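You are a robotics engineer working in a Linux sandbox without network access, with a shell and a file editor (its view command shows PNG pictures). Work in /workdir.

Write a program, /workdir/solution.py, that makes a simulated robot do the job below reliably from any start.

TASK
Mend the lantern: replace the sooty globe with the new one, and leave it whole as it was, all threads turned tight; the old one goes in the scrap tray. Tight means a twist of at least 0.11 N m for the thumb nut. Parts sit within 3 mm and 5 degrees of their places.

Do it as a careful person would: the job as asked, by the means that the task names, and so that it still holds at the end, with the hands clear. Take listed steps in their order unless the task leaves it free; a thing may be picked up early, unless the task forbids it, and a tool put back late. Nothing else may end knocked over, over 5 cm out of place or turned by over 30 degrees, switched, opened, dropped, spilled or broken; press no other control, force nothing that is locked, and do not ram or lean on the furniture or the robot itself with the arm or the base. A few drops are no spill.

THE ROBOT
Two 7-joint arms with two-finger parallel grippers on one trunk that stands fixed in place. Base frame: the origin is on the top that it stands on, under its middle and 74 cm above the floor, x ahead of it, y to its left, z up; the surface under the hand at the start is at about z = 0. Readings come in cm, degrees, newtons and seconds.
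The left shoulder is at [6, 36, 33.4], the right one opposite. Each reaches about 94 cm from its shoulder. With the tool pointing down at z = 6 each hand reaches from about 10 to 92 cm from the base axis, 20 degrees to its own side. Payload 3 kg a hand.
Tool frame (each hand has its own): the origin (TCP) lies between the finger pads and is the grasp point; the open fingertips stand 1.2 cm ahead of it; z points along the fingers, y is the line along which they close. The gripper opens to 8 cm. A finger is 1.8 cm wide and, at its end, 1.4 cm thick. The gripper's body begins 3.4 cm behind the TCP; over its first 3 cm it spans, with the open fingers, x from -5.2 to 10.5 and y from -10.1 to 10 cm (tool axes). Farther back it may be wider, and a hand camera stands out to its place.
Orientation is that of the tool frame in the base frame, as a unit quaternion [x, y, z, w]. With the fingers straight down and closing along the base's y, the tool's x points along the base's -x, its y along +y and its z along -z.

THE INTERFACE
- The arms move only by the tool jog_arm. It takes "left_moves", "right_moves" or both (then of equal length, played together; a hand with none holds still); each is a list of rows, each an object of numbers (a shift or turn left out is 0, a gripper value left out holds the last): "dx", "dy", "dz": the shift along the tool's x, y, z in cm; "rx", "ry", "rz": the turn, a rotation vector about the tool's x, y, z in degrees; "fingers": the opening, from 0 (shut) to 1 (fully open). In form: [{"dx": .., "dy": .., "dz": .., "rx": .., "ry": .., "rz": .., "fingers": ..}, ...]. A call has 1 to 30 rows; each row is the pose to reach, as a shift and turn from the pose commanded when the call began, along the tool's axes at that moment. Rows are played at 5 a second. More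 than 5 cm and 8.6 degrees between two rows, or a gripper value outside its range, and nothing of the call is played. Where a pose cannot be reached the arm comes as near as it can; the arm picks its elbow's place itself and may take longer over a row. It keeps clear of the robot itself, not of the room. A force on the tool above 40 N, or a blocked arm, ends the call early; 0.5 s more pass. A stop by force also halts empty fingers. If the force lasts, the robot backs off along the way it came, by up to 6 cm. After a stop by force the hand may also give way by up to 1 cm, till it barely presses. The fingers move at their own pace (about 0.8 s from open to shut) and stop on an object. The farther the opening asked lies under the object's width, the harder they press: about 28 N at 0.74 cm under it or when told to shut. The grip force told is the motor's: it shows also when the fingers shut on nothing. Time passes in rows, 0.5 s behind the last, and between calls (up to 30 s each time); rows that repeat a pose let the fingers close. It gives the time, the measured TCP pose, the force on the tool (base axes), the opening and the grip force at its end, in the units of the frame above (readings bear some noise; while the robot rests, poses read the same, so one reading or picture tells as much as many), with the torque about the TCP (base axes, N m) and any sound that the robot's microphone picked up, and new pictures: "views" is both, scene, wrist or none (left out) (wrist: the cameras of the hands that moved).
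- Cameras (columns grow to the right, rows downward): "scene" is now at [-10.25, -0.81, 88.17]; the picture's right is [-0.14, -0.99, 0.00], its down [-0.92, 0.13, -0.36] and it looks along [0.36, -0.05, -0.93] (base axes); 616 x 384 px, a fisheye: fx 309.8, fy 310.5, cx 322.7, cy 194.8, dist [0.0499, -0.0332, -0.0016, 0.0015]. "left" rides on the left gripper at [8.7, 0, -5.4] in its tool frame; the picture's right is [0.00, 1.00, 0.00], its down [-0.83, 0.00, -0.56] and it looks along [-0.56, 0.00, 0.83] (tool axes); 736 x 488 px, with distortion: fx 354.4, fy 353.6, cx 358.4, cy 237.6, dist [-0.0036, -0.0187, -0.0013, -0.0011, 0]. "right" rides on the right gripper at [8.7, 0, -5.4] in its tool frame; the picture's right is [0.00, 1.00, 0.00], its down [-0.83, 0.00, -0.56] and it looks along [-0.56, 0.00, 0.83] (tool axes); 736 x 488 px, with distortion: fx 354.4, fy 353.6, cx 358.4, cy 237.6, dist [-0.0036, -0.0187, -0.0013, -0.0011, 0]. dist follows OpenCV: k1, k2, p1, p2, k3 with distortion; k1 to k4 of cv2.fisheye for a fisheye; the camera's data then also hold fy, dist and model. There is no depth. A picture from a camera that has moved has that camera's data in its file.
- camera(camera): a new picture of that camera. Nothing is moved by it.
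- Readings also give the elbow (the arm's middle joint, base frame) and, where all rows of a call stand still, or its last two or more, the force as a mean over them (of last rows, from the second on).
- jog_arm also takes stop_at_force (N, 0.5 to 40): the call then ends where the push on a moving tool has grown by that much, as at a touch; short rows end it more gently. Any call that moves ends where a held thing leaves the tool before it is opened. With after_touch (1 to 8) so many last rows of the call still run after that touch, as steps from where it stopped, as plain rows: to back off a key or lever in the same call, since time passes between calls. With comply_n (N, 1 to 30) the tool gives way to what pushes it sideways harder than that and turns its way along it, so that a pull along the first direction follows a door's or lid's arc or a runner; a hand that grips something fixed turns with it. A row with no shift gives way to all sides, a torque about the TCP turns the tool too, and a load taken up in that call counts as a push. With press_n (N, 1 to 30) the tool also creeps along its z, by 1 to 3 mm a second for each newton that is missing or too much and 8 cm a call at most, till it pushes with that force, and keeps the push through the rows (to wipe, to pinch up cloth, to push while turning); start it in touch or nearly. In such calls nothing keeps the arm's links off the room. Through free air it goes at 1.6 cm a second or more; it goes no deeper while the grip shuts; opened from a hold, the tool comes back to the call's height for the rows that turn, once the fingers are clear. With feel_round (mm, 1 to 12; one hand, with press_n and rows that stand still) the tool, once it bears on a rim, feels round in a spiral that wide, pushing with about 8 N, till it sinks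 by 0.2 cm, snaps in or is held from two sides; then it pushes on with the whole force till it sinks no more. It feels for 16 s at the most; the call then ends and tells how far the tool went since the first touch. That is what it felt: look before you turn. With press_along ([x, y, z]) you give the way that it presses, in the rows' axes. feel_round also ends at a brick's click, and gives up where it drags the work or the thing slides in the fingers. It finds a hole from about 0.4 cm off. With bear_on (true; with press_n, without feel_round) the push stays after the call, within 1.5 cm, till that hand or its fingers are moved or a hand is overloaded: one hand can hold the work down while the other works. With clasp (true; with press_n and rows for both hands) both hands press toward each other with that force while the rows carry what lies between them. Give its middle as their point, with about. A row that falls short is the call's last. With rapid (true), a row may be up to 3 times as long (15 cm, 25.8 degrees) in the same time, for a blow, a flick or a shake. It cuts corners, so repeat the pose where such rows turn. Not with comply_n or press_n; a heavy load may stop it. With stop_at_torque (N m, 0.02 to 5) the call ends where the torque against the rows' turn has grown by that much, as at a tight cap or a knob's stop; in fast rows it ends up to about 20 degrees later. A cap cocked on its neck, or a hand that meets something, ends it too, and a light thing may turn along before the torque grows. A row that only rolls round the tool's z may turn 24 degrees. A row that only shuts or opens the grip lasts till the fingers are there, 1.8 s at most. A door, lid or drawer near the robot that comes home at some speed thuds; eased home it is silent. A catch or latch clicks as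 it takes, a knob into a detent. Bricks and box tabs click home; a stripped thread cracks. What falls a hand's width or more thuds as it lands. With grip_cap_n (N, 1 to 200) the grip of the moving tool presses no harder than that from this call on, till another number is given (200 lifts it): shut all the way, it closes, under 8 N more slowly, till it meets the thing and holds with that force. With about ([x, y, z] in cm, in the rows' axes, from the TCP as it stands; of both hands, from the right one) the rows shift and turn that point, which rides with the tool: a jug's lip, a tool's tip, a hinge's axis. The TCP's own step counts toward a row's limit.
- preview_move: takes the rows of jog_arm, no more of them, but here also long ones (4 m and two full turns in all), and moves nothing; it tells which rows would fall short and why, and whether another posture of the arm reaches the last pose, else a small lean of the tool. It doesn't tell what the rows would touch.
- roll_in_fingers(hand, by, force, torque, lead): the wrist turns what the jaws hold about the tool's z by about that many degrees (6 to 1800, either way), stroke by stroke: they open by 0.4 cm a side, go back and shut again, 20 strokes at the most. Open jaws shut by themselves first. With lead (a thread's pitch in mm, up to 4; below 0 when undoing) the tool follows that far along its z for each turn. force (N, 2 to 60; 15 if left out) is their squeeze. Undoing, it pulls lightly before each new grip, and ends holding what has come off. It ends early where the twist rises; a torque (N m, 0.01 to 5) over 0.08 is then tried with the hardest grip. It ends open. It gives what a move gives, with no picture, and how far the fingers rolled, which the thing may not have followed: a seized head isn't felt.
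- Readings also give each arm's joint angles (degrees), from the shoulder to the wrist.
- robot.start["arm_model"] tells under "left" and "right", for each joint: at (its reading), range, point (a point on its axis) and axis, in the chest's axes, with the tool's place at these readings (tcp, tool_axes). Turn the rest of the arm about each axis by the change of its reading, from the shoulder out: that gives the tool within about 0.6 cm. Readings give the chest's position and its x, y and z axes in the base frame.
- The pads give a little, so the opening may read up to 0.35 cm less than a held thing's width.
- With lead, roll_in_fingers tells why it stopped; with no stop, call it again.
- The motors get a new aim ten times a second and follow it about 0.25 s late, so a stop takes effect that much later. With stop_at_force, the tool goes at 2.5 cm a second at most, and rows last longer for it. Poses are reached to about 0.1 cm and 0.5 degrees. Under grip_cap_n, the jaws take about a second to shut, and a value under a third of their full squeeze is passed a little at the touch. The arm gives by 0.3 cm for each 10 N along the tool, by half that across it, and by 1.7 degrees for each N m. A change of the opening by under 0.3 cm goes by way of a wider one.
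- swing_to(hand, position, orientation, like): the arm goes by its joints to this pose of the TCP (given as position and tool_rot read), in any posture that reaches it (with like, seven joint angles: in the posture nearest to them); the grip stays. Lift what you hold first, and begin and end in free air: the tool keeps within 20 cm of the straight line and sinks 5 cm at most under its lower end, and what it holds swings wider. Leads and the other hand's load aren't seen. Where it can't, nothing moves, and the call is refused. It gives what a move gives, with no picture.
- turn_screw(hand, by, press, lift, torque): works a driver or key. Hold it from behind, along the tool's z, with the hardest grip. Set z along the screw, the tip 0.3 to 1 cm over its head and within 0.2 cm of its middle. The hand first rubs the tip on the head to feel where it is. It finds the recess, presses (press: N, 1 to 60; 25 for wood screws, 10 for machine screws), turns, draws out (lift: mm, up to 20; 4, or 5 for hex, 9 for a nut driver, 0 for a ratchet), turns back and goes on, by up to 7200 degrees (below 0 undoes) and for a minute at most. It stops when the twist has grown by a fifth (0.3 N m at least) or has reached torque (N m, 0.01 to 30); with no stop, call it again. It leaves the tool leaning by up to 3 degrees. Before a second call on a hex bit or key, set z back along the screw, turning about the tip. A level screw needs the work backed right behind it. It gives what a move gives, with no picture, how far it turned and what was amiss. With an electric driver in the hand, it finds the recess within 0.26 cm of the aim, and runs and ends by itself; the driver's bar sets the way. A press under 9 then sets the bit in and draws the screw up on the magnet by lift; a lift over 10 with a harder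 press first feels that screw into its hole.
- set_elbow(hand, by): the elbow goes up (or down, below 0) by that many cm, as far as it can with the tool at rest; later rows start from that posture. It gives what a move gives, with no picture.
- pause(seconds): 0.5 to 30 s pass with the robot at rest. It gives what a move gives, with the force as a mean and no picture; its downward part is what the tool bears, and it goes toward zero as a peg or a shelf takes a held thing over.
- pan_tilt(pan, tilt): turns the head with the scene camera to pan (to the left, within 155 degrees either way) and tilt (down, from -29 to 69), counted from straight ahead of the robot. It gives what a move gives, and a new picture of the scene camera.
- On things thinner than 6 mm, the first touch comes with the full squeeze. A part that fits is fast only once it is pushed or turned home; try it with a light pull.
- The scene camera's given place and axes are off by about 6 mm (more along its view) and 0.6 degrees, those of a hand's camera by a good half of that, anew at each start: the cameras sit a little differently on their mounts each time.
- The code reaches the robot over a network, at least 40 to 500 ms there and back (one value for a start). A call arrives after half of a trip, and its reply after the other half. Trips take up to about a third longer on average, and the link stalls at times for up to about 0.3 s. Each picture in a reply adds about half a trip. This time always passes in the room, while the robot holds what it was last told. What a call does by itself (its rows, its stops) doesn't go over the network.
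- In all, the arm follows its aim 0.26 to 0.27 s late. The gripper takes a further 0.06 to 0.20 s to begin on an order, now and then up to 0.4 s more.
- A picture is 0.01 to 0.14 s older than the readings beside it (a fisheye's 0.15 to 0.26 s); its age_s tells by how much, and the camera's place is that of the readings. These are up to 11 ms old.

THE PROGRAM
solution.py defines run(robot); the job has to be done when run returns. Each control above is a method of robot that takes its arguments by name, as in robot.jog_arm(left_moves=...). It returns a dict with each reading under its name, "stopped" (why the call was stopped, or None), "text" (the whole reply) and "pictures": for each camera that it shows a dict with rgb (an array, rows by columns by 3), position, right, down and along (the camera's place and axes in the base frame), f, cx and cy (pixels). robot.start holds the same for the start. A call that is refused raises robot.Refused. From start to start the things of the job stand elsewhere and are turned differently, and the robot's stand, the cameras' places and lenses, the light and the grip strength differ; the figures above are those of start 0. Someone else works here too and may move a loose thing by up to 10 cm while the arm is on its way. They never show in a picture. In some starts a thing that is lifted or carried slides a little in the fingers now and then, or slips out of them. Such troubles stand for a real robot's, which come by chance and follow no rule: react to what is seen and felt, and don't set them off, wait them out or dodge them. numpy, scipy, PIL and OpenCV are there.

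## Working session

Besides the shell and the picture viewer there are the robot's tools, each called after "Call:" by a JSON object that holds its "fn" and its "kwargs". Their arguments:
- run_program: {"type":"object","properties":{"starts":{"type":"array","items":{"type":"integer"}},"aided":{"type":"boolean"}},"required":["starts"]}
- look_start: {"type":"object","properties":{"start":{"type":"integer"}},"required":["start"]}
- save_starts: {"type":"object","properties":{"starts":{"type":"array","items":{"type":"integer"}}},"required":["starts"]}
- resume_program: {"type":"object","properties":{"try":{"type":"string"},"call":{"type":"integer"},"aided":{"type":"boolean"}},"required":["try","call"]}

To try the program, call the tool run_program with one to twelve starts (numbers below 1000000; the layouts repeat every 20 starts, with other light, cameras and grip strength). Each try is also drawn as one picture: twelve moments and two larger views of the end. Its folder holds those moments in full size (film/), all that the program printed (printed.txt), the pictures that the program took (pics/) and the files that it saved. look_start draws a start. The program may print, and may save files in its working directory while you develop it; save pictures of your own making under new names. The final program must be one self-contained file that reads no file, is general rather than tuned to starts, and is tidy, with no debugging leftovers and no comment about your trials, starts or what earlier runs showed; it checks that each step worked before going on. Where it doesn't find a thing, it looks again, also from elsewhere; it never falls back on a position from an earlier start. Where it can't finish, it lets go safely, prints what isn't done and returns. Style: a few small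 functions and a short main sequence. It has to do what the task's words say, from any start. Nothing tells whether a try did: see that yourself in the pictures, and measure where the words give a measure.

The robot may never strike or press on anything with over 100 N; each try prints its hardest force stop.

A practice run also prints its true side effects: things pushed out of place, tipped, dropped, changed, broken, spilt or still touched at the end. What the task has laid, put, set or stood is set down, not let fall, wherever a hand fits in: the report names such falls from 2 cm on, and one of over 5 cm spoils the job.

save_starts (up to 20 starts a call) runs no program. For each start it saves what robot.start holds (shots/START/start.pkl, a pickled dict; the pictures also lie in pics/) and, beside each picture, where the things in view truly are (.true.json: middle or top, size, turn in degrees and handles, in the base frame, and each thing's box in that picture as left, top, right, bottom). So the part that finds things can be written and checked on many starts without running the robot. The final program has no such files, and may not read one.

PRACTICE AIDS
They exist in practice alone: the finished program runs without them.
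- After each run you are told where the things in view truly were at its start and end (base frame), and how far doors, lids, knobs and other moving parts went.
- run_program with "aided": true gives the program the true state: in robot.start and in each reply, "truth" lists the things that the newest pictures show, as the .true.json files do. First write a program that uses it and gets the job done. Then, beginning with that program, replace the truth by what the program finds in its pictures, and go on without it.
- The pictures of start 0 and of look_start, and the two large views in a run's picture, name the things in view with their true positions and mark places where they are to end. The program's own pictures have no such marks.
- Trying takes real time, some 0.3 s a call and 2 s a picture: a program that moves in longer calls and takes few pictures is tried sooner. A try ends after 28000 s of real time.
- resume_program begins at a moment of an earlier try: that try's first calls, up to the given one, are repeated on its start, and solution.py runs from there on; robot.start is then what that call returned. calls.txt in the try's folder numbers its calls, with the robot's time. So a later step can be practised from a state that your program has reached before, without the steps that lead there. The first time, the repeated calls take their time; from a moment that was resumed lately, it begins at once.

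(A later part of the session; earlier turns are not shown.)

```bash
cd /workdir; ls; ls dev runs; wc -l dev/p*.py dev/tail.py; cat dev/build.sh; cat dev/p1_see.py
```

```text
dev
pics
runs
shots
solution.py
start0
dev:
a1.py
base.py
build.sh
camutil.py
core.py
e1.py
kin.py
mont.py
ovl.py
p1_see.py
p2_plan.py
p3_arm.py
p4_bench.py
p5_job.py
see0.py
t_mast.py
t_overlay.py
t_plan.py
t_plan2.py
t_shape.py
t_sight9.py
t_survey.py
tail.py

runs:
002_start0
003_start0
004_start0
005_start0
006_start0
007_start0
008_start0
009_start0
010_start0
  185 dev/p1_see.py
  112 dev/p2_plan.py
  119 dev/p3_arm.py
  116 dev/p4_bench.py
  370 dev/p5_job.py
   73 dev/tail.py
  975 total
#!/bin/bash
cd /workdir
cat dev/p1_see.py dev/p2_plan.py dev/p3_arm.py dev/p4_bench.py dev/p5_job.py > dev/core.py
if [ "$1" = final ]; then cp dev/core.py solution.py; else cat dev/core.py dev/tail.py > solution.py; fi
python3 -c "import ast;ast.parse(open('solution.py').read())"; wc -l dev/core.py
"""Mend the lantern: swap its sooty globe for the new one and screw it together again.

Lengths are in cm, angles in degrees, forces in N. The pose of a round thing is
[x, y, height of its foot, tilt about x, tilt about y] in the base frame.
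"""
from collections import namedtuple

import cv2
import numpy as np
from scipy.linalg import block_diag
from scipy.ndimage import gaussian_filter1d, map_coordinates
from scipy.spatial.transform import Rotation

UP = np.array([0.0, 0.0, 1.0])

# Weights on log RGB; across a real edge of that colour the weighted sum steps by more than 1.
YELLOW, RED, DARK, PALE = np.float32([(0, 2.5, -2.5), (5, -5, 0), (-1, -1, -1), (-8, 0, 8)])

# A contour is the outline of coaxial circles (radius, height); only the sharp circles are fitted.
Contour = namedtuple("Contour", "circles colour count sharp")
SHAPES = {
    "lantern": [Contour([(5.45, 0.2), (5.29, 3.7), (5.12, 4.53), (4.96, 5.08)], YELLOW, 96, (1, 2, 3))],
    "nut": [Contour([(1.26, 0.5), (1.28, 1.41), (1.2, 1.53)], YELLOW, 48, (0, 1, 2)),
            Contour([(0.324, 1.53)], DARK, 16, (0,))],
    "hood": [Contour([(3.67, 0.14), (1.5, 3.24)], RED, 72, (0, 1)), Contour([(0.342, 3.24)], DARK, 16, (0,))],
    "sooty globe": [Contour([(2.79, 0), (2.78, 6.2)], DARK + PALE / 2, 72, (1,))],
    "new globe": [Contour([(2.79, 0), (2.78, 6.2)], PALE, 72, (0, 1)), Contour([(2.52, 0)], -PALE, 36, (0,))],
}
# Flat things: corners of the face that is looked for, its colour, and the headings that it may have.
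Panel = namedtuple("Panel", "corners colour headings step")
PANELS = {
    "tray": Panel([(-6.5, -5.5, 3), (6.5, -5.5, 3), (6.5, 5.5, 3), (-6.5, 5.5, 3)], RED, range(0, 180, 10), 1.0),
    "leaflet": Panel([(-21, -9.6, 0.3), (21, -9.6, 0.3), (21, 4, 26.4), (-21, 4, 26.4)], PALE, range(-140, -39, 4), 1.5),
}


def turn(axis, degrees):
    return Rotation.from_rotvec(np.multiply.outer(np.radians(degrees), axis)).as_matrix()


def at(xy, z):
    return np.array([xy[0], xy[1], z], float)


def tilt_of(pose):
    return turn([pose[3], pose[4], 0], 1.0)


def grid(centre, radius, step):
    offsets = np.arange(-round(radius / step), round(radius / step) + 1) * step
    x, y = np.meshgrid(centre[0] + offsets, centre[1] + offsets)
    return np.stack([x.ravel(), y.ravel(), np.full(x.size, centre[2])], 1)


# ---------------------------------------------------------------- seeing

class View:
    """A picture with its lens and its camera's pose, corrected by the error of the camera's mount."""

    def __init__(self, picture, mount=np.zeros(6)):
        self.picture = picture
        self.rgb = picture["rgb"].astype(np.float32)
        self.tone = np.log(cv2.GaussianBlur(self.rgb, (0, 0), 0.8) + 8)
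        axes = np.array([picture[key] for key in ("right", "down", "along")]).T
        self.given = np.array(picture["position"], float), Rotation.from_matrix(axes).as_matrix()
        self.correct(mount)

    def correct(self, mount):
        position, axes = self.given
        self.mount, self.eye, self.axes = mount, position + axes @ mount[:3], axes @ turn(mount[3:], 1.0)

    def project(self, points):
        x, y, z = np.moveaxis((points - self.eye) @ self.axes, -1, 0)
        lens, k = self.picture, self.picture["dist"]
        if lens["model"] == "fisheye":
            r = np.hypot(x, y) + 1e-9
            a = np.arctan2(r, z)
            gain = a * np.polyval([k[3], k[2], k[1], k[0], 1], a * a) / r
            u, v = x * gain, y * gain
        else:
            x, y = x / np.maximum(z, 0.1), y / np.maximum(z, 0.1)
            r2 = np.minimum(x * x + y * y, 2)
            gain = np.polyval([k[4], k[1], k[0], 1], r2)
            u = x * gain + 2 * k[2] * x * y + k[3] * (r2 + 2 * x * x)
            v = y * gain + 2 * k[3] * x * y + k[2] * (r2 + 2 * y * y)
        return np.stack([lens["cx"] + lens["f"] * u, lens["cy"] + lens["fy"] * v], -1)

    def shade(self, points, colour):
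        return sample(self.tone @ colour, self.project(points))


def sample(image, pixels):
    return map_coordinates(image, [pixels[..., 1], pixels[..., 0]], order=1, cval=np.nan)


def outline(circles, eye, count):
    """Points where the line of sight from eye grazes the circles, their outward directions and circles."""
    angle = np.arange(count) * 2 * np.pi / count
    out = np.stack([np.cos(angle), np.sin(angle), 0 * angle], 1)
    radius, height = np.array(circles, float).T
    circle = ((radius - (eye @ out.T)[..., None]) / (eye[..., 2, None, None] - height)).argmax(-1)
    return out * radius[circle][..., None] + height[circle][..., None] * UP, out, circle


def contrast(view, points, out, colour, width):
    """How well a rim of that colour shows at the points, from about 0 to 1."""
    inside = np.fmax(view.shade(points - 0.3 * width * out, colour), view.shade(points - width * out, colour))
    step = inside - view.shade(points + width * out, colour)
    return np.nan_to_num(np.clip(step / 2, -0.5, 1)).mean(-1)


def scan_round(view, name, places, width):
    contour = SHAPES[name][0]
    points, out, _ = outline(contour.circles, view.eye - places, 24)
    return contrast(view, places[:, None] + points, out, contour.colour, width)


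def scan_panel(view, name, places):
    """The best score of a flat thing at each place, and its heading there."""
    panel = PANELS[name]
    corners = np.array(panel.corners, float)
    sides = np.roll(corners, -1, 0) - corners
    points = (corners + sides * np.linspace(0.1, 0.9, 5)[:, None, None]).reshape(-1, 3)
    out = np.tile(-np.roll(sides / np.linalg.norm(sides, axis=1, keepdims=True), -1, 0), (5, 1))
    scores = np.array([contrast(view, places[:, None] + points @ spin.T, out @ spin.T, panel.colour, panel.step)
                       for spin in turn(UP, panel.headings)])
    return scores.max(0), np.array(panel.headings)[scores.argmax(0)]


def find_edges(view, contour, pose, reach):
    """Points of the contour, with the normal and the pixel of the edge that shows within reach of each."""
    tilt = tilt_of(pose)
    points, out, circle = outline(contour.circles, (view.eye - pose[:3]) @ tilt, contour.count)
    pixels, ahead, outside = [view.project((points + 0.01 * d) @ tilt.T + pose[:3]) for d in (0, np.cross(UP, out), out)]
    normals = (ahead - pixels)[:, ::-1] * [1, -1]
    normals *= np.sign((normals * (outside - pixels)).sum(1, keepdims=True)) / np.linalg.norm(normals, axis=1, keepdims=True)
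    offsets = np.arange(-reach - 2.5, reach + 2.6, 0.5)
    lines = pixels[:, None] + offsets[:, None] * normals[:, None]
    colours = np.array([sample(view.rgb[..., c], lines) for c in range(3)])
    slope = np.nan_to_num(np.linalg.norm(gaussian_filter1d(colours, 1.5, order=1), axis=0))
    shade = sample(view.tone @ contour.colour, lines)
    step, middle = shade[:, :-10] - shade[:, 10:], slope[:, 5:-5]
    peak = (middle >= slope[:, 4:-6]) & (middle > slope[:, 6:-4]) & (step > 1)
    merit = np.where(peak, np.sqrt(middle) * np.minimum(step, 3) / (1 + (offsets[5:-5] / reach) ** 2), 0)
    best = merit.argmax(1) + 5
    before, top, after = [slope[np.arange(len(best)), best + k] for k in (-1, 0, 1)]
    offset = offsets[best] + 0.25 * (before - after) / np.minimum(before - 2 * top + after, -1e-6)
    found = (merit.max(1) > 0) & np.isin(circle, contour.sharp)
    return points[found], normals[found], (pixels + offset[:, None] * normals)[found]


def fit(views, things, reaches=(6, 4, 2.5), mount_spread=0.0):
    """Fit things, each (name, guess of its pose, matrix whose columns are that guess's spreads), to their edges.

    With a mount_spread the camera's mount is fitted too. Gives the poses and the share of each outline seen.
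    """
    guess = np.concatenate([views[0].mount] + [pose for _, pose, _ in things])
    spread = block_diag(mount_spread * np.eye(6), *[spread for _, _, spread in things])
    spread = spread[:, spread.any(0)]
    change, unit = np.zeros(spread.shape[1]), np.eye(spread.shape[1])

    def apply(change):
        state = guess + spread @ change
        for view in views:
            view.correct(state[:6])
        return state[6:].reshape(-1, 5)

    def misses(change):
        poses = apply(change)
        return np.concatenate([((view.project(points @ tilt_of(poses[k]).T + poses[k, :3]) - pixels) * normals).sum(1)
                               for view, k, (points, normals, pixels) in edges])

    for reach in reaches:
        poses = apply(change)
        edges = [(view, k, find_edges(view, contour, poses[k], reach))
                 for view in views for k, thing in enumerate(things) for contour in SHAPES[thing[0]]]
        miss = misses(change)
        jacobian = np.array([(misses(change + 1e-3 * column) - miss) / 1e-3 for column in unit])
        for scale in np.geomspace(reach / 2, reach / 5, 6):
            weighted = jacobian / (scale**2 + miss**2) * scale
            change = change - np.linalg.solve(weighted @ jacobian.T + unit, weighted @ miss + change)
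            miss = misses(change)
    owners = np.concatenate([np.full(len(found[0]), k) for _, k, found in edges])
    counts = [len(views) * sum(contour.count for contour in SHAPES[name]) for name, _, _ in things]
    return apply(change), np.bincount(owners[np.abs(miss) < 1], minlength=len(things)) / counts
```

```bash
cd /workdir; cat dev/p2_plan.py dev/p3_arm.py
```

```text
# ---------------------------------------------------------------- room for the arms

TRAVEL = 36.0
PARKED = np.array([-80.0, 0, 0, 100, 0, 80, 0])
# Balls (x, y, z, radius in the tool frame) that cover the hand, its camera and, last, the fingers.
HAND = np.array(
    [(0, y, z, r) for y in (-7.6, -5, -2.5, 0, 2.5, 5, 7.6) for z, r in ((-5.6, 2.4), (-8.0, 2.8))]
    + [(9.8, 0, -7.2, 2.5), (6.5, 0, -8.7, 1.3), (-4.0, 0, -6.3, 2.0), (-4.0, 0, -8.5, 2.0)]
    + [(0, y, -12.5, 3.0) for y in (-6.5, 6.5)] + [(0, 0, z, 4.8) for z in (-14, -19, -24)]
    + [(0, y, -2.0, 1.4) for y in (-5.3, 5.3)])


def post(xy, radius, top):
    return xy[0], xy[1], 0.0, 0.0, 0.0, radius, -10.0, top


def block(xy, heading, half, top, bottom=-10.0):
    return xy[0], xy[1], np.radians(heading), half[0], half[1], 0.0, bottom, top


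MAST = [post((0, 0), 5.3, 9), block((-2, 0), 0, (9.4, 3), 11, 9), post((-1.5, 0), 3.5, 25), post((-6, 0), 5, 55)]
FIXED = MAST + [solid for y in (-36, 36) for solid in (post((6, y), 6.3, 27), post((6, y), 7.5, 9), block((-1, y), 0, (9, 9.5), 7))]


def distance(points, solids):
    x, y, heading, half_x, half_y, radius, bottom, top = np.array(solids).T
    dx, dy, z = points[..., :1] - x, points[..., 1:2] - y, points[..., 2:]
    u = np.abs(dx * np.cos(heading) + dy * np.sin(heading)) - half_x
    v = np.abs(dy * np.cos(heading) - dx * np.sin(heading)) - half_y
    flat = np.hypot(np.maximum(u, 0), np.maximum(v, 0)) - radius
    return np.hypot(np.maximum(flat, 0), np.maximum(np.maximum(z - top, bottom - z), 0)).min(-1)


def tool_axes(heading, lean=0.0):
    """The fingers point down, or lean by that much with the camera on top; they close level."""
    return turn(UP, heading) @ np.diag([-1.0, 1.0, -1.0]) @ turn([0, 1.0, 0], lean)


class Chain:
    """The kinematics of one arm, for many sets of joint angles at once."""

    def __init__(self, model, chest):
        self.zero = np.array(model["at"])
        self.low, self.high = np.array(model["range"]).T
        self.points = np.array(model["point"]) + chest
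        self.axes = np.array(model["axis"]) / np.linalg.norm(model["axis"], axis=1, keepdims=True)
        self.tcp = np.array(model["tcp"]) + chest
        self.tool = Rotation.from_matrix(np.array(model["tool_axes"]).T).as_matrix()
        self.side = np.sign(self.points[0, 1])

    def forward(self, q):
        rot, shift = np.tile(np.eye(3), (len(q), 1, 1)), np.zeros((len(q), 3))
        points, axes = [], []
        for j in range(7):
            points.append(rot @ self.points[j] + shift)
            axes.append(rot @ self.axes[j])
            rot = rot @ turn(self.axes[j], q[:, j] - self.zero[j])
            shift = points[-1] - rot @ self.points[j]
        return rot @ self.tcp + shift, rot @ self.tool, np.stack(points, 1), np.stack(axes, 1)

    def solve(self, q, position, axes, rounds):
        for _ in range(rounds):
            tcp, rot, points, joints = self.forward(q)
            error = np.hstack([(position - tcp) / 30, Rotation.from_matrix(axes @ rot.transpose(0, 2, 1)).as_rotvec()])
            jacobian = np.concatenate([np.cross(joints, tcp[:, None] - points) / 30, joints], 2)
            damped = jacobian.transpose(0, 2, 1) @ jacobian + 1e-3 * np.eye(6)
            step = np.degrees(jacobian @ np.linalg.solve(damped, error[..., None]))[..., 0]
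            q = np.clip(q + step / np.maximum(1, np.abs(step).max(1, keepdims=True) / 25), self.low, self.high)
        return q, np.linalg.norm(error, axis=1) < 0.005

    def balls(self, q):
        """Centres and radii of balls that cover the upper arm (7), the forearm (9) and the hand."""
        tcp, rot, p, a = self.forward(q)
        forearm, out = -self.side * a[:, 4], -self.side * a[:, 5]
        links = [(p[:, 1] + k * a[:, 1], 6.0) for k in (-7, 7)]
        links += [(p[:, 1] + k * (p[:, 2] - p[:, 1]), 6.0) for k in (0.3, 0.55, 0.8)]
        links += [(p[:, 3] + k * a[:, 3], 5.7) for k in (-6, 6)]
        links += [(p[:, 4] - k * forearm, 5.7) for k in (33, 27, 21)]
        links += [(p[:, 4] - k * forearm + 8 * out, 4.5) for k in (16, 11, 5.5, 0)]
        links += [(p[:, 4] + k * out, 5.2) for k in (0, 5)]
        hand = tcp[:, None] + HAND[:, :3] @ rot.transpose(0, 2, 1)
        return np.hstack([np.stack([c for c, _ in links], 1), hand]), np.r_[[r for _, r in links], HAND[:, 3]]

    def clearance(self, q, solids):
        centres, radii = self.balls(q)
        to_things = distance(centres[:, 7:], solids + FIXED) - radii[7:]
        to_table = centres[:, 7:-2, 2] - radii[7:-2] + 2
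        to_itself = np.linalg.norm(centres[:, 14:, None] - centres[:, None, :4], axis=3) - radii[14:, None] - radii[:4]
        return np.min([to_things.min(1), to_table.min(1), to_itself.min((1, 2))], 0)

    def postures(self, station, lean, solids, spin=False):
        """Ways to come straight down to the station, the roomiest first: (room, tool axes, joints at the top).

        With spin the wrist must have room for a whole turn.
        """
        bearing = np.degrees(np.arctan2(station[1] - self.points[0, 1], station[0] - self.points[0, 0]))
        rolls = np.arange(-60.0, -20, 10) if spin else np.arange(-220.0, 135, 10)
        swivel, roll = [g.ravel() for g in np.meshgrid([0, -30, 30, -70, 70], rolls)]
        q = np.tile([0.0, 15, 0, 115, 0, 50, 0], (len(roll), 1))
        q[:, 0], q[:, 2], q[:, 6] = swivel - self.side * bearing, -swivel, roll
        axes, room = tool_axes(bearing + self.side * roll, lean), np.full(len(q), 6.0)
        for k, z in enumerate(np.linspace(station[2], TRAVEL, int((TRAVEL - station[2]) / 4) + 2)):
            q, solved = self.solve(q, at(station, z), axes, 5 if k else 26)
            margin = np.minimum(q - self.low, self.high - q)
            margin[:, 3] = 2 * np.minimum(margin[:, 3], q[:, 3] - 30)
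            room = np.where(solved, np.minimum(room, margin.min(1) / 4), -10)
            for extra in range(0, 360 if spin else 1, 45):
                room = np.minimum(room, self.clearance(q + extra * np.eye(7)[6], solids))
        room -= (np.abs(q[:, 2]) + np.abs(q[:, 4]) + np.abs(q[:, 6] + 45) / 4) / 200
        return [(room[i], axes[i], q[i]) for i in np.argsort(-room)[:12]]


# ---------------------------------------------------------------- the arms

# seat: height of the foot on the lantern; catch: height at which it can hang up on its way there;
# grip: height of the TCP over the foot; opening, squeeze and width are those of the fingers.
Part = namedtuple("Part", "radius height seat catch grip opening squeeze width leans")
PARTS = {
    "nut": Part(1.3, 1.53, 19.3, 20.7, 1.45, 4.6, 200, 2.52, (0,)),
    "hood": Part(3.7, 3.24, 16.1, 19.85, 3.1, 5.5, 20, 3.12, (0,)),
    "sooty globe": Part(2.8, 6.2, 10.4, 11.3, 5.2, 8.0, 15, 5.5, (45, 58)),
    "new globe": Part(2.8, 6.2, 10.4, 11.3, 5.2, 8.0, 15, 5.5, (45, 58)),
}


class Setback(Exception):
    """A step went wrong and may be tried again."""


class Arm:
    """One arm: its readings, the pose last commanded (aim), its camera and the part that it holds (load)."""

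    def __init__(self, robot, name):
        self.robot, self.name = robot, name
        self.chain = Chain(robot.start["arm_model"][name], np.array(robot.start["chest position"]))
        self.mount, self.load, self.lean = np.zeros(6), None, 0
        self.read(robot.start)
        self.aim = self.position, self.axes

    def read(self, reply):
        self.position, quaternion, self.force, self.moment, self.joints, self.width = [
            np.array(reply[f"{self.name}_{key}"], float)
            for key in ("position", "tool_rot", "force", "moment", "joint angles", "width")]
        self.axes, self.parked = Rotation.from_quat(quaternion).as_matrix(), False
        self.stopped = bool(reply["stopped"])

    def check_load(self):
        if self.load and self.width < PARTS[self.load].width - 0.6:
            name, self.load = self.load, None
            raise Setback(f"the {name} is no longer between the fingers")

    def view(self):
        return View(self.robot.camera(camera=self.name)["pictures"][self.name], self.mount)

    def jog(self, moves, fingers=None, **options):
        """Play rows of (shift, turn) along the tool's axes; tells whether the last one was reached."""
        rows = [dict(zip(("dx", "dy", "dz", "rx", "ry", "rz"), map(float, move))) for move in moves]
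        if fingers is not None:
            rows[0]["fingers"] = fingers / 8
        reply = self.robot.jog_arm(**{f"{self.name}_moves": rows}, **options)
        self.read(reply)
        position, axes = self.aim
        position, axes = position + axes @ moves[-1][:3], axes @ turn(moves[-1][3:], 1.0)
        if "press_n" in options:
            position = at(position, self.position[2] - 0.035 * options["press_n"])
        arrived = not self.stopped and "out of reach" not in reply["text"]
        self.aim = (position, axes) if arrived else (self.position, self.axes)
        self.check_load()
        return arrived

    def glide(self, position, axes=None, step=3.0, **options):
        """Go straight to a pose, by so many cm a row."""
        axes = self.aim[1] if axes is None else axes
        while True:
            shift = self.aim[1].T @ (position - self.aim[0])
            spin = Rotation.from_matrix(self.aim[1].T @ axes).as_rotvec(degrees=True)
            count = int(max(np.linalg.norm(shift) / step, np.linalg.norm(spin) / 7)) + 1
            shares = np.minimum(np.arange(1, count + 2) / count, 1)
            arrived = self.jog(np.outer(shares[:30], np.r_[shift, spin]), **options)
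            if not arrived or count < 30:
                return arrived

    def move(self, position, axes=None, **options):
        if not self.glide(position, axes, **options):
            raise Setback(f"the {self.name} hand was stopped on its way")

    def roll(self, degrees, step=22.0, wait=0, hold=1, **options):
        count = int(abs(degrees) / step) + 1
        shares = np.clip(np.arange(1 - wait, count + hold + 1) / count, 0, 1)
        return self.jog(np.outer(shares, [0, 0, 0, 0, 0, degrees]), **options)

    def roll_room(self, way):
        """How far the wrist may still roll clockwise (way 1) or back (way -1), seen from behind."""
        limit = self.chain.high[6] if way * self.chain.side < 0 else self.chain.low[6]
        return max(abs(limit - self.joints[6]) - 20, 0)

    def open(self, width):
        self.load = None
        self.jog(np.zeros((1, 6)), fingers=width)

    def close_on(self, name):
        self.jog(np.zeros((2, 6)), fingers=0, grip_cap_n=PARTS[name].squeeze)
        if abs(self.width - PARTS[name].width) > 0.4:
            raise Setback(f"the fingers closed to {self.width:.1f} cm, not on the {name}")

    def rise(self):
        if self.position[2] < TRAVEL - 2:
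            self.glide(at(self.aim[0], TRAVEL))

    def swing(self, position, axes, joints):
        try:
            self.read(self.robot.swing_to(hand=self.name, position=position.tolist(), like=joints.tolist(),
                                          orientation=Rotation.from_matrix(axes).as_quat().tolist()))
        except self.robot.Refused:
            return False
        self.aim = (self.position, self.axes) if self.stopped else (position, axes)
        self.check_load()
        return not self.stopped

    def can_sink(self, depth):
        shifts = np.outer(np.linspace(0.1, 1, 10), self.aim[1].T @ (-depth * UP))
        rows = [dict(zip(("dx", "dy", "dz"), map(float, shift))) for shift in shifts]
        return self.robot.preview_move(**{f"{self.name}_moves": rows})["text"].startswith("every row")

    def park(self):
        if not self.parked:
            self.rise()
            position, axes = self.chain.forward(PARKED[None])[:2]
            self.parked = self.swing(position[0], axes[0], PARKED)
```

```bash
cd /workdir; cat dev/p4_bench.py dev/tail.py
```

```text
# ---------------------------------------------------------------- what is where

LEAST_SCORE = {"leaflet": 0.4, "tray": 0.45, "lantern": 0.22, "nut": 0.55, "hood": 0.35, "sooty globe": 0.5, "new globe": 0.5}
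LEAST_SEEN = {"lantern": 0.1, "nut": 0.4, "hood": 0.3, "sooty globe": 0.22, "new globe": 0.3}
STANDING, SEATED = np.diag([1.0, 1.0, 0, 0, 0]), np.diag([0.5, 0.5, 0.3, 0, 0])
TRAY_FLOOR = 0.4


def upright(place):
    return np.r_[place, 0.0, 0.0]


def pinpoint(view, name, places, spread):
    """The exact pose of a round thing that is at one of the close-set places, and the share of it that is seen."""
    guess = upright(places[scan_round(view, name, places, 0.2).argmax()])
    poses, seen = fit([view], [(name, guess, spread)])
    return poses[0], seen[0]


class Bench:
    """The places (middles of the feet) of the things as last seen. A thing that is held or lost has none."""

    def __init__(self, robot):
        self.robot, self.arms = robot, [Arm(robot, "left"), Arm(robot, "right")]
        self.place, self.heading, self.overview = {}, {}, None

    def mounted(self):
        return [name for name in PARTS if name in self.place and self.place[name][2] > 5]

    def in_tray(self, place):
        inner = block(self.place["tray"], self.heading["tray"], (4.2, 3.2), 3) if "tray" in self.place else None
        return bool(inner) and distance(place, [inner]) == 0

    def note(self, name, place):
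        self.place[name] = place
        if name == "lantern":
            self.place.update({part: at(place, self.place[part][2]) for part in self.mounted()})

    def solids_of(self, name):
        place = self.place.get(name)
        if place is None:
            return []
        if name == "lantern":
            return [post(place, 5.5, 7.5), post(place, 3.4, 11.5), post(place, 1, 20.8)]
        if name == "tray":
            return [block(place, self.heading[name], (6.5, 5.5), 3)]
        if name == "leaflet":
            back = turn(UP, self.heading[name])[:, 1]
            return [block(place + back * k / 4, self.heading[name], (21, 9.7 - k / 4), 9 + k) for k in (0, 9, 18)]
        return [post(place, PARTS[name].radius, place[2] + PARTS[name].height)]

    def solids(self, target=None):
        """What a hand must keep clear of on its way to the target; of the lantern as a target, the canister."""
        if target == "lantern" or target in self.mounted():
            others = set(self.place) - {"lantern", *self.mounted()}
            return self.solids_of("lantern")[:1] + [solid for name in others for solid in self.solids_of(name)]
        return [solid for name in self.place if name != target for solid in self.solids_of(name)]

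    def hidden(self, view, name, points):
        """Whether something else stands between the camera and each point."""
        screens = {"leaflet": [], "lantern": ["leaflet"]}.get(name, ["leaflet", "lantern", *self.mounted()])
        solids = FIXED + [solid for screen in screens for solid in self.solids_of(screen)]
        shares = np.minimum(np.arange(0, 26, 2.0)[:, None] / (view.eye[2] - points[:, None, 2:]), 1)
        return distance(points[:, None] + (view.eye - points)[:, None] * shares, solids).min(1) <= 0

    def candidates(self, view, name, step):
        """Places to look at: round the thing's last place or, if it has none, all over the table."""
        seats = np.zeros((0, 3))
        if name in PARTS and "lantern" in self.place and view.mount.any():
            seats = at(self.place["lantern"], PARTS[name].seat) + np.outer(np.arange(7 if name == "nut" else 1), 0.1 * UP)
        if name in self.mounted():
            return seats
        places = grid(at(self.place[name], 0), 14, step) if name in self.place else grid((40, 0, 0), 45, step)
        places = places[~self.hidden(view, name, places + UP * (PARTS[name].height if name in PARTS else 3))]
        return places if name in self.place else np.vstack([places, seats])

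    def sight(self, view, name):
        """Look for a thing in a view and note its place; tells whether it shows."""
        step = PANELS[name].step if name in PANELS else 0.35 if name == "nut" else 0.6
        places = self.candidates(view, name, step)
        if len(places) == 0:
            return False
        scores, headings = scan_panel(view, name, places) if name in PANELS else (scan_round(view, name, places, step), None)
        best = scores.argmax()
        place = places[best]
        if scores[best] < LEAST_SCORE[name]:
            return False
        if name in PANELS:
            self.heading[name] = headings[best]
        elif view.mount.any():
            if place[2] > 5:
                pose, seen = pinpoint(view, name, grid(place, 0.1, 0.1), SEATED)
            else:
                floor = TRAY_FLOOR if name in PARTS and self.in_tray(place) else 0
                pose, seen = pinpoint(view, name, grid(at(place, floor), 1.2, 0.1), STANDING)
            if seen < LEAST_SEEN[name]:
                return False
            place = pose[:3]
        self.note(name, place)
        return True

    def observe(self, arm, name):
        """Make sure with a hand's camera that a thing is about where it was, and note its exact place."""
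        view = arm.view()
        for thing in ["lantern"] * (name in self.mounted()) + [name]:
            if not self.sight(view, thing):
                del self.place[thing]
                raise Setback(f"the {thing} isn't where it was")
        return view

    def is_bare_table(self, spot):
        """Whether the overview shows the table's own colour all round the spot."""
        table = np.nanmedian(self.overview.shade(grid((30, 5, 0), 20, 2), PALE))
        return (np.abs(self.overview.shade(grid(spot, 5, 2.5), PALE) - table) < 1.3).all()


# ======== dev logging
import pickle as _pk, sys as _sys, time as _time
np.set_printoptions(suppress=True, precision=2, linewidth=250)
_NAMES = {'lantern': 'gas lantern', 'nut': 'thumb nut', 'tray': 'scrap tray'}
_LOG = dict(views=[], events=[]); _STATE = dict(clock=0, truth={}, calls=0)
class _Robot:
    def __init__(self, r): self._r = r; self.start = r.start; self.Refused = r.Refused
    def __getattr__(self, k):
        def call(**kw):
            _STATE['calls'] += 1
            try: rep = getattr(self._r, k)(**kw)
            except self.Refused as e:
                print('   refused', k, e); raise
            _STATE['clock'] = rep.get('clock', _STATE['clock'])
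            if rep.get('pictures') and k == 'camera':
                T = {}
                for o in rep.get('truth') or []: T.setdefault(o['name'], o)
                _STATE['truth'] = T
                for pic in rep['pictures'].values():
                    pic['id'] = len(_LOG['views']); pic['call'] = _STATE['calls']; pic['truth'] = T; pic['camera'] = kw['camera']
                    q = dict(pic); q['rgb'] = cv2.imencode('.png', pic['rgb'])[1]; _LOG['views'].append(q)
            elif k in ('jog_arm', 'swing_to'):
                n = kw.get('hand') or ('left' if 'left_moves' in kw else 'right')
                f = _sys._getframe(1); names = []
                while f and len(names) < 4:
                    if f.f_code.co_name not in ('jog', 'glide', 'move', '<module>', 'carry_out', 'run', '_run'): names.append(f.f_code.co_name)
                    f = f.f_back
                x = [l for l in rep['text'].split('\n') if not l.startswith(('left_', 'right_', 'chest', 'head pan', 'clock')) and 'joints allow' not in l]
                g = lambda key: np.array(rep[f'{n}_{key}'])
                print(f"{_STATE['calls']:3d} {rep['clock']:6.1f} {n[0]} {'<'.join(names[:2]):24s} p{g('position')} F{g('force')} Mz{g('moment')[2]} w{g('width')} q7 {g('joint angles')[6]:.0f}", ' | '.join(x)[:160])
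            elif k == 'preview_move' and not rep['text'].startswith('every'): print('   preview', rep['text'][:200])
            return rep
        return call
def _true(view, name):
    o = view.picture.get('truth', {}).get(_NAMES.get(name, name))
    if not o: return None
    if 'foot_top_z' not in o: return np.array([*o['top'][:2], 0])
    return np.array([*o['centre'][:2], o['centre'][2] - o['size'][2] / 2])
_fit = fit
def fit(views, things, *a, **kw):
    m0 = views[0].mount.copy()
    poses, seen = _fit(views, things, *a, **kw)
    _LOG['events'].append(('fit', [v.picture['id'] for v in views], m0, things, (a, kw), poses, seen, _sys._getframe(2).f_code.co_name))
    for t, p, s in zip(things, poses, seen):
        tr = _true(views[-1], t[0]); o = views[-1].picture['truth'].get(_NAMES.get(t[0], t[0]), {})
        print(f"        fit {_sys._getframe(2).f_code.co_name} v{[v.picture['id'] for v in views]} {t[0]} {p} seen {s:.2f}", '' if tr is None else f"err {p[:3] - tr} tilt {o.get('tilt')} yaw {o.get('yaw')}")
    if kw: print('        mount', views[0].mount)
    return poses, seen
_sight, _scan_round, _scan_panel = Bench.sight, scan_round, scan_panel
def scan_round(*a):
    s = _scan_round(*a); _STATE['score'] = s.max(); return s
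def scan_panel(*a):
    s = _scan_panel(*a); _STATE['score'] = s[0].max(); return s
def _sight2(self, view, name):
    before = ({k: v.copy() for k, v in self.place.items()}, dict(self.heading))
    ok = _sight(self, view, name); tr = _true(view, name)
    _LOG['events'].append(('sight', view.picture['id'], view.mount.copy(), name, before, ok, self.place.get(name), _STATE['score']))
    print(f"      sight v{view.picture['id']} call {view.picture['call']} {name} {ok} score {_STATE['score']:.2f} {self.place.get(name)}", '' if tr is None else f"true {tr}")
    return ok
Bench.sight = _sight2
_choose = choose_arm
def choose_arm(bench, part, stations, spin=False):
    arm, lean = _choose(bench, part, stations, spin)
    print('   choose', arm.name, lean, [(t, round(arm.chain.postures(p, lean, bench.solids(t), spin)[0][0], 1)) for t, p in stations])
    return arm, lean
_run = run
def run(robot):
    t0 = _time.time()
    try: _run(_Robot(robot))
    finally:
        _pk.dump(_LOG, open('log.pkl', 'wb')); print('END clock', _STATE['clock'], 'calls', _STATE['calls'], 'views', len(_LOG['views']), 'cpu', _time.process_time())
```

```bash
cd /workdir; cat dev/p5_job.py
```

```text
# ---------------------------------------------------------------- getting there

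def lookouts(bench):
    """Views of the table, from ever other places."""
    for arm in bench.arms:
        if arm.mount.any() and not arm.parked:
            arm.rise()
            yield arm.view()
        arm.park()
    for pan, tilt in ((0, 66), (25, 62), (-25, 62)):
        bench.robot.pan_tilt(pan=pan, tilt=tilt)
        view = View(bench.robot.camera(camera="scene")["pictures"]["scene"])
        bench.overview = bench.overview or view
        yield view
    for arm in bench.arms:
        for x, y in ((42, 14), (26, 0), (46, 34), (26, -16)):
            room, axes, joints = arm.chain.postures(at((x, y * arm.chain.side), TRAVEL), 35, bench.solids())[0]
            if room > 0 and arm.swing(at((x, y * arm.chain.side), TRAVEL), axes, joints):
                yield arm.view()
        arm.park()


def find(bench, *names):
    """Find those of the things whose places aren't known."""
    names = ("leaflet", "lantern", "tray") + names
    views = lookouts(bench)
    while missing := [name for name in names if name not in bench.place]:
        view = next(views, None)
        if view is None:
            raise LookupError(f"the {missing[0]} can't be found")
        for name in dict.fromkeys(names):
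            if name == "leaflet" and view.picture["model"] != "fisheye" and name in bench.place:
                continue
            bench.sight(view, name)


def choose_arm(bench, part, stations, spin=False):
    """The arm and lean with the most room at all the stations, each (thing, place of the TCP)."""
    options = []
    for arm in bench.arms:
        for lean in part.leans:
            rooms = [arm.chain.postures(place, lean, bench.solids(thing), spin)[0][0] for thing, place in stations]
            merit = min(rooms) + 0.5 * (not arm.parked) - (lean - part.leans[0]) / 30 - 20 * (rooms[0] < -0.5)
            options.append((merit, arm, lean))
    _, arm, lean = max(options, key=lambda option: option[0])
    for other in bench.arms:
        if other is not arm:
            other.park()
    return arm, lean


def go_over(bench, arm, thing, station, spin=False):
    """Swing to the height of travel over the station, in a posture that reaches straight down to it."""
    arm.rise()
    for room, axes, joints in arm.chain.postures(station, arm.lean, bench.solids(thing), spin):
        if room > -0.5 and arm.swing(at(station, TRAVEL), axes, joints) and arm.can_sink(TRAVEL - station[2]):
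            return
    raise Setback(f"the {arm.name} arm finds no way down to the {thing or 'table'}")


def approach(bench, arm, thing, depth, heights, spin=False, back=0.0):
    """Come down over a thing, looking from each height (and so far back), and follow it if it was moved."""
    for _ in range(3):
        planned = at(bench.place[thing], depth)
        go_over(bench, arm, thing, planned, spin)
        for height in heights:
            arm.glide(at(bench.place[thing], height) + back * np.cross(arm.aim[1][:, 1], UP))
            bench.observe(arm, thing)
            if np.linalg.norm(at(bench.place[thing], depth) - planned) > 3:
                break
        else:
            return
    raise Setback(f"the {thing} doesn't stay in its place")


def calibrate(bench, arm, spin):
    """Find how the hand's camera sits on its mount, from views of the lantern at several heights and headings."""
    approach(bench, arm, "lantern", 20, [TRAVEL], spin)
    on_top = bench.mounted()
    names = ["lantern"] + [name for name in on_top if "hood" not in on_top or "globe" not in name]
    poses = [upright(bench.place[name]) for name in names]
    views, axes, mount = [], arm.aim[1], arm.mount
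    for heading, height in ((0, TRAVEL), (-35, 29), (35, 27), (0, 24)):
        arm.glide(at(poses[0], height), turn(UP, heading) @ axes)
        views.append(arm.view())
        things = [(name, pose, SEATED if name == "nut" else STANDING) for name, pose in zip(names, poses)]
        poses, seen = fit(views, things, (24, 12, 6, 3), mount_spread=0.4)
    if any(share < LEAST_SEEN[name] for name, share in zip(names, seen)):
        raise Setback("the views of the lantern don't agree")
    arm.mount = views[0].mount
    bench.note("lantern", poses[0, :3])


def free_spot(bench, arm, part):
    """A place on the bare table, well away from everything, that the arm reaches with ease."""
    spots = grid((38, 5, 0), 33, 3)
    spots = spots[np.abs(spots[:, 0] - 38) <= 18]
    merit = np.minimum(distance(spots + UP, bench.solids() + FIXED), 12)
    merit -= 0.1 * np.linalg.norm(spots - bench.place["lantern"], axis=1)
    merit -= 0.15 * np.abs(np.linalg.norm(spots[:, :2] - arm.chain.points[0, :2], axis=1) - 50)
    for spot in filter(bench.is_bare_table, spots[np.argsort(-merit)[:60]]):
        if arm.chain.postures(spot + UP * part.grip, arm.lean, bench.solids())[0][0] > 2.5:
            return spot
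    raise Setback("there is no free place on the table")


# ---------------------------------------------------------------- handling the parts

def reach_for(bench, name, goal=None):
    """Bring the open fingers of the best arm round a part that is to go to the goal."""
    part = PARTS[name]
    spin = name == "nut" and name in bench.mounted()
    stations = [(name, bench.place[name] + UP * part.grip)]
    if goal:
        stations.append((goal, at(bench.place[goal], part.grip + (part.seat if goal == "lantern" else TRAY_FLOOR))))
    arm, arm.lean = choose_arm(bench, part, stations, spin)
    arm.open(8)
    if not arm.mount.any():
        calibrate(bench, arm, spin)
    depth = bench.place[name][2] + part.grip
    approach(bench, arm, name, depth, np.linspace(TRAVEL, depth + 4.5, 2 if depth > 10 else 3), spin)
    if part.opening < 8:
        arm.open(part.opening)
    arm.move(bench.place[name] + UP * (part.grip + 3))
    arm.move(bench.place[name] + UP * part.grip, step=0.4, stop_at_force=4)
    return arm


def lift(bench, arm, name):
    """Draw the gripped part straight up till it is free of the lantern or the table."""
    clear = 21.2 - bench.place[name][2] if name in bench.mounted() else 1.0
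    arm.load, place = name, bench.place.pop(name)
    if not arm.glide(arm.aim[0] + UP * clear, step=0.4, stop_at_force=2.5):
        arm.glide(place + UP * PARTS[name].grip, step=0.2, stop_at_force=4)
        arm.load, bench.place[name] = None, place
        raise Setback(f"the {name} doesn't come free")


def pose_in_hand(arm):
    """Look at the held part; gives the tool axes that set it upright and its foot's offset from the TCP then."""
    name, across = arm.load, arm.axes[:, 1]
    ahead, grip = np.cross(across, UP), PARTS[name].grip
    places = arm.position - UP * grip + grid((0, 0, 0), 1.2, 0.1) @ np.array([ahead, UP, across])
    slides = [upright(0.3 * ahead), upright(0.3 * UP), upright(0.1 * across)]
    pivots = [np.r_[np.radians(k) * grip * np.cross(UP, axis), k * axis[:2]] for k, axis in ((5, across), (0.3, ahead))]
    pose, seen = pinpoint(arm.view(), name, places, np.array(slides + pivots * (len(SHAPES[name]) > 1)).T)
    if seen < LEAST_SEEN[name]:
        raise Setback(f"the {name} doesn't show upright between the fingers")
    level = tilt_of(pose).T
    return level @ arm.axes, level @ (pose[:3] - arm.position)


def let_go(bench, arm, place):
    name = arm.load
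    arm.open(PARTS[name].opening)
    bench.place[name] = place
    arm.move(arm.aim[0] + UP * 5, step=1.5)
    bench.observe(arm, name)


def set_down(bench, arm, spot):
    """Lower the held part till it touches down on the spot, and let go."""
    part = PARTS[arm.load]
    arm.move(spot + UP * (part.grip + 4))
    axes, offset = pose_in_hand(arm)
    arm.move(spot + UP * 3.2 - offset, axes)
    if arm.glide(spot + UP * 0.5 - offset, step=0.4, stop_at_force=3):
        arm.glide(spot - UP * 0.8 - offset, step=0.1, stop_at_force=2.5)
    if not arm.stopped or abs(arm.position[2] + offset[2] - spot[2]) > 1.2:
        raise Setback(f"the {arm.load} doesn't touch down where it should")
    let_go(bench, arm, spot)


def set_aside(bench, arm):
    spot = free_spot(bench, arm, PARTS[arm.load])
    go_over(bench, arm, None, spot + UP * PARTS[arm.load].grip)
    set_down(bench, arm, spot)


def measure_axis(bench, arm):
    """Fix the lantern's axis from two sides, with the tool pointing down."""
    quarter = 90 if arm.roll_room(1) > arm.roll_room(-1) else -90
    views = [arm.view()]
    arm.roll(quarter)
    views.append(arm.view())
    arm.roll(-quarter)
    (pose,), (seen,) = fit(views, [("lantern", upright(bench.place["lantern"]), STANDING)])
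    if seen < LEAST_SEEN["lantern"]:
        raise Setback("the lantern doesn't show clearly")
    bench.note("lantern", pose[:3])


def seat(bench, arm):
    """Lower the held part onto the lantern; where it catches, lift it and try a hair to the side."""
    name, part = arm.load, PARTS[arm.load]
    approach(bench, arm, "lantern", part.seat + part.grip, [TRAVEL, 22.7 + part.grip])
    if arm.lean == 0:
        measure_axis(bench, arm)
    for attempt in range(24):
        if attempt % 3 == 0:
            axes, offset = pose_in_hand(arm)
        aside = 0.03 * np.sqrt(attempt) * turn(UP, 137.5 * attempt)[:, 0]
        aim = bench.place["lantern"] + aside - offset
        arm.move(aim + UP * (part.catch + 0.3), axes, step=0.4, stop_at_force=4)
        if arm.glide(aim + UP * (part.catch - 0.4), step=0.1, stop_at_force=2):
            break
    else:
        raise Setback(f"the {name} doesn't go onto the lantern")
    rest = THREAD_START if name == "nut" else part.seat
    aim = bench.place["lantern"] - offset
    if rest < part.catch - 1 and arm.glide(aim + UP * (rest + 0.4), step=0.25, stop_at_force=4) or not arm.stopped:
        arm.glide(aim + UP * (rest - 0.5), step=0.08, stop_at_force=3)
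    if abs(arm.position[2] + offset[2] - rest) > 0.3:
        raise Setback(f"the {name} doesn't sink home")
    let_go(bench, arm, at(bench.place["lantern"], rest))


# ---------------------------------------------------------------- the thumb nut

THREAD_START = 19.9
PITCH = 0.1
TIGHT = 0.17


def regrip_nut(bench, arm, way):
    """Wind the open hand back for a stroke that way, centre it on the nut and grip; gives the nut's height."""
    arm.open(4.2)
    arm.roll(-way * arm.roll_room(-way))
    pose, seen = pinpoint(arm.view(), "nut", grid(bench.place["nut"], 0.6, 0.1), SEATED)
    if seen < LEAST_SEEN["nut"]:
        del bench.place["nut"]
        raise Setback("the nut isn't between the fingers")
    bench.note("lantern", at(pose, 0))
    bench.note("nut", pose[:3])
    heading = np.degrees(np.arctan2(-arm.aim[1][1, 0], -arm.aim[1][0, 0]))
    arm.move(pose[:3] + UP * PARTS["nut"].grip, tool_axes(heading))
    arm.close_on("nut")
    return pose[2]


def unscrew(bench, arm):
    """Turn the nut till it rises no more. Bearing down on it keeps the lantern from turning along."""
    last = -np.inf
    for _ in range(16):
        height = regrip_nut(bench, arm, -1)
        if height > THREAD_START - 0.08 and height - last < 0.04:
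            return
        if height < PARTS["nut"].seat + 0.05:
            arm.roll(-40, step=3, wait=4, hold=0, press_n=15)
        arm.roll(-arm.roll_room(-1), wait=2, press_n=10)
        last = height
    raise Setback("the nut doesn't come off its thread")


def screw_tight(bench, arm):
    """Run the nut down, slowly near its seat, till the twist holds."""
    for _ in range(16):
        to_seat = (regrip_nut(bench, arm, 1) - PARTS["nut"].seat) / PITCH * 360
        free_run = min(to_seat - 90, arm.roll_room(1))
        if free_run > 20:
            arm.roll(free_run, wait=2, press_n=10, stop_at_torque=0.12)
        if not arm.stopped and arm.roll_room(1) > 10:
            arm.roll(min(arm.roll_room(1), 140), step=6, wait=3, press_n=15, stop_at_torque=0.1)
        if arm.stopped:
            break
    for _ in range(8):
        if arm.roll_room(1) < 5:
            regrip_nut(bench, arm, 1)
        arm.roll(4, step=1.5, wait=3, hold=4, press_n=15)
        if arm.moment[2] > TIGHT:
            return
    raise Setback("the nut doesn't get tight")


# ---------------------------------------------------------------- the job

def take_off(bench, name):
    """Take the nut or the hood off the lantern and set it on the table."""
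    if name in bench.mounted():
        arm = reach_for(bench, name)
        if name == "nut":
            unscrew(bench, arm)
        else:
            arm.close_on(name)
        lift(bench, arm, name)
        set_aside(bench, arm)


def scrap(bench, name):
    if not bench.in_tray(bench.place[name]):
        arm = reach_for(bench, name, "tray")
        arm.close_on(name)
        lift(bench, arm, name)
        approach(bench, arm, "tray", TRAY_FLOOR + PARTS[name].grip, [TRAVEL], back=10)
        arm.move(at(bench.place["tray"], TRAVEL))
        set_down(bench, arm, at(bench.place["tray"], TRAY_FLOOR))
        if not bench.in_tray(bench.place[name]):
            raise Setback(f"the {name} isn't in the tray")


def put_on(bench, name):
    if name not in bench.mounted():
        arm = reach_for(bench, name, "lantern")
        arm.close_on(name)
        lift(bench, arm, name)
        seat(bench, arm)


def tighten(bench, name):
    put_on(bench, name)
    arm = reach_for(bench, name)
    screw_tight(bench, arm)
    arm.load = name
    let_go(bench, arm, bench.place[name])
    if abs(bench.place[name][2] - PARTS[name].seat) > 0.15:
        raise Setback("the nut has bound short of its seat")


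def free_hands(bench):
    """Put down what is held, open the fingers and lift the hands clear."""
    for arm in bench.arms:
        try:
            if arm.load:
                set_aside(bench, arm)
        except Setback as reason:
            print(f"While putting down: {reason}.")
        if not arm.parked and not arm.load:
            arm.open(8)
            arm.rise()


def carry_out(bench, step, name):
    """Do a step; after a setback free the hands, look for what is lost and try again."""
    for _ in range(6):
        try:
            free_hands(bench)
            find(bench, name)
            return step(bench, name)
        except Setback as reason:
            print(f"Setback: {reason}.")
    raise LookupError("it went wrong too often")


STEPS = [
    ("take the thumb nut off", take_off, "nut"),
    ("take the hood off", take_off, "hood"),
    ("put the sooty globe in the scrap tray", scrap, "sooty globe"),
    ("set the new globe in", put_on, "new globe"),
    ("put the hood back", put_on, "hood"),
    ("screw the thumb nut tight", tighten, "nut"),
]


def run(robot):
    bench, done = Bench(robot), 0
    try:
        find(bench)
        bench.place.update({name: at(bench.place["lantern"], PARTS[name].seat) for name in ("sooty globe", "hood", "nut")})
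        find(bench, "new globe")
        for _, step, name in STEPS:
            carry_out(bench, step, name)
            done += 1
        print("The lantern is mended.")
    except LookupError as reason:
        print(f"Giving up, as {reason}. Not done: {', '.join(words for words, _, _ in STEPS[done:])}.")
        free_hands(bench)
    for arm in bench.arms:
        arm.park()
```

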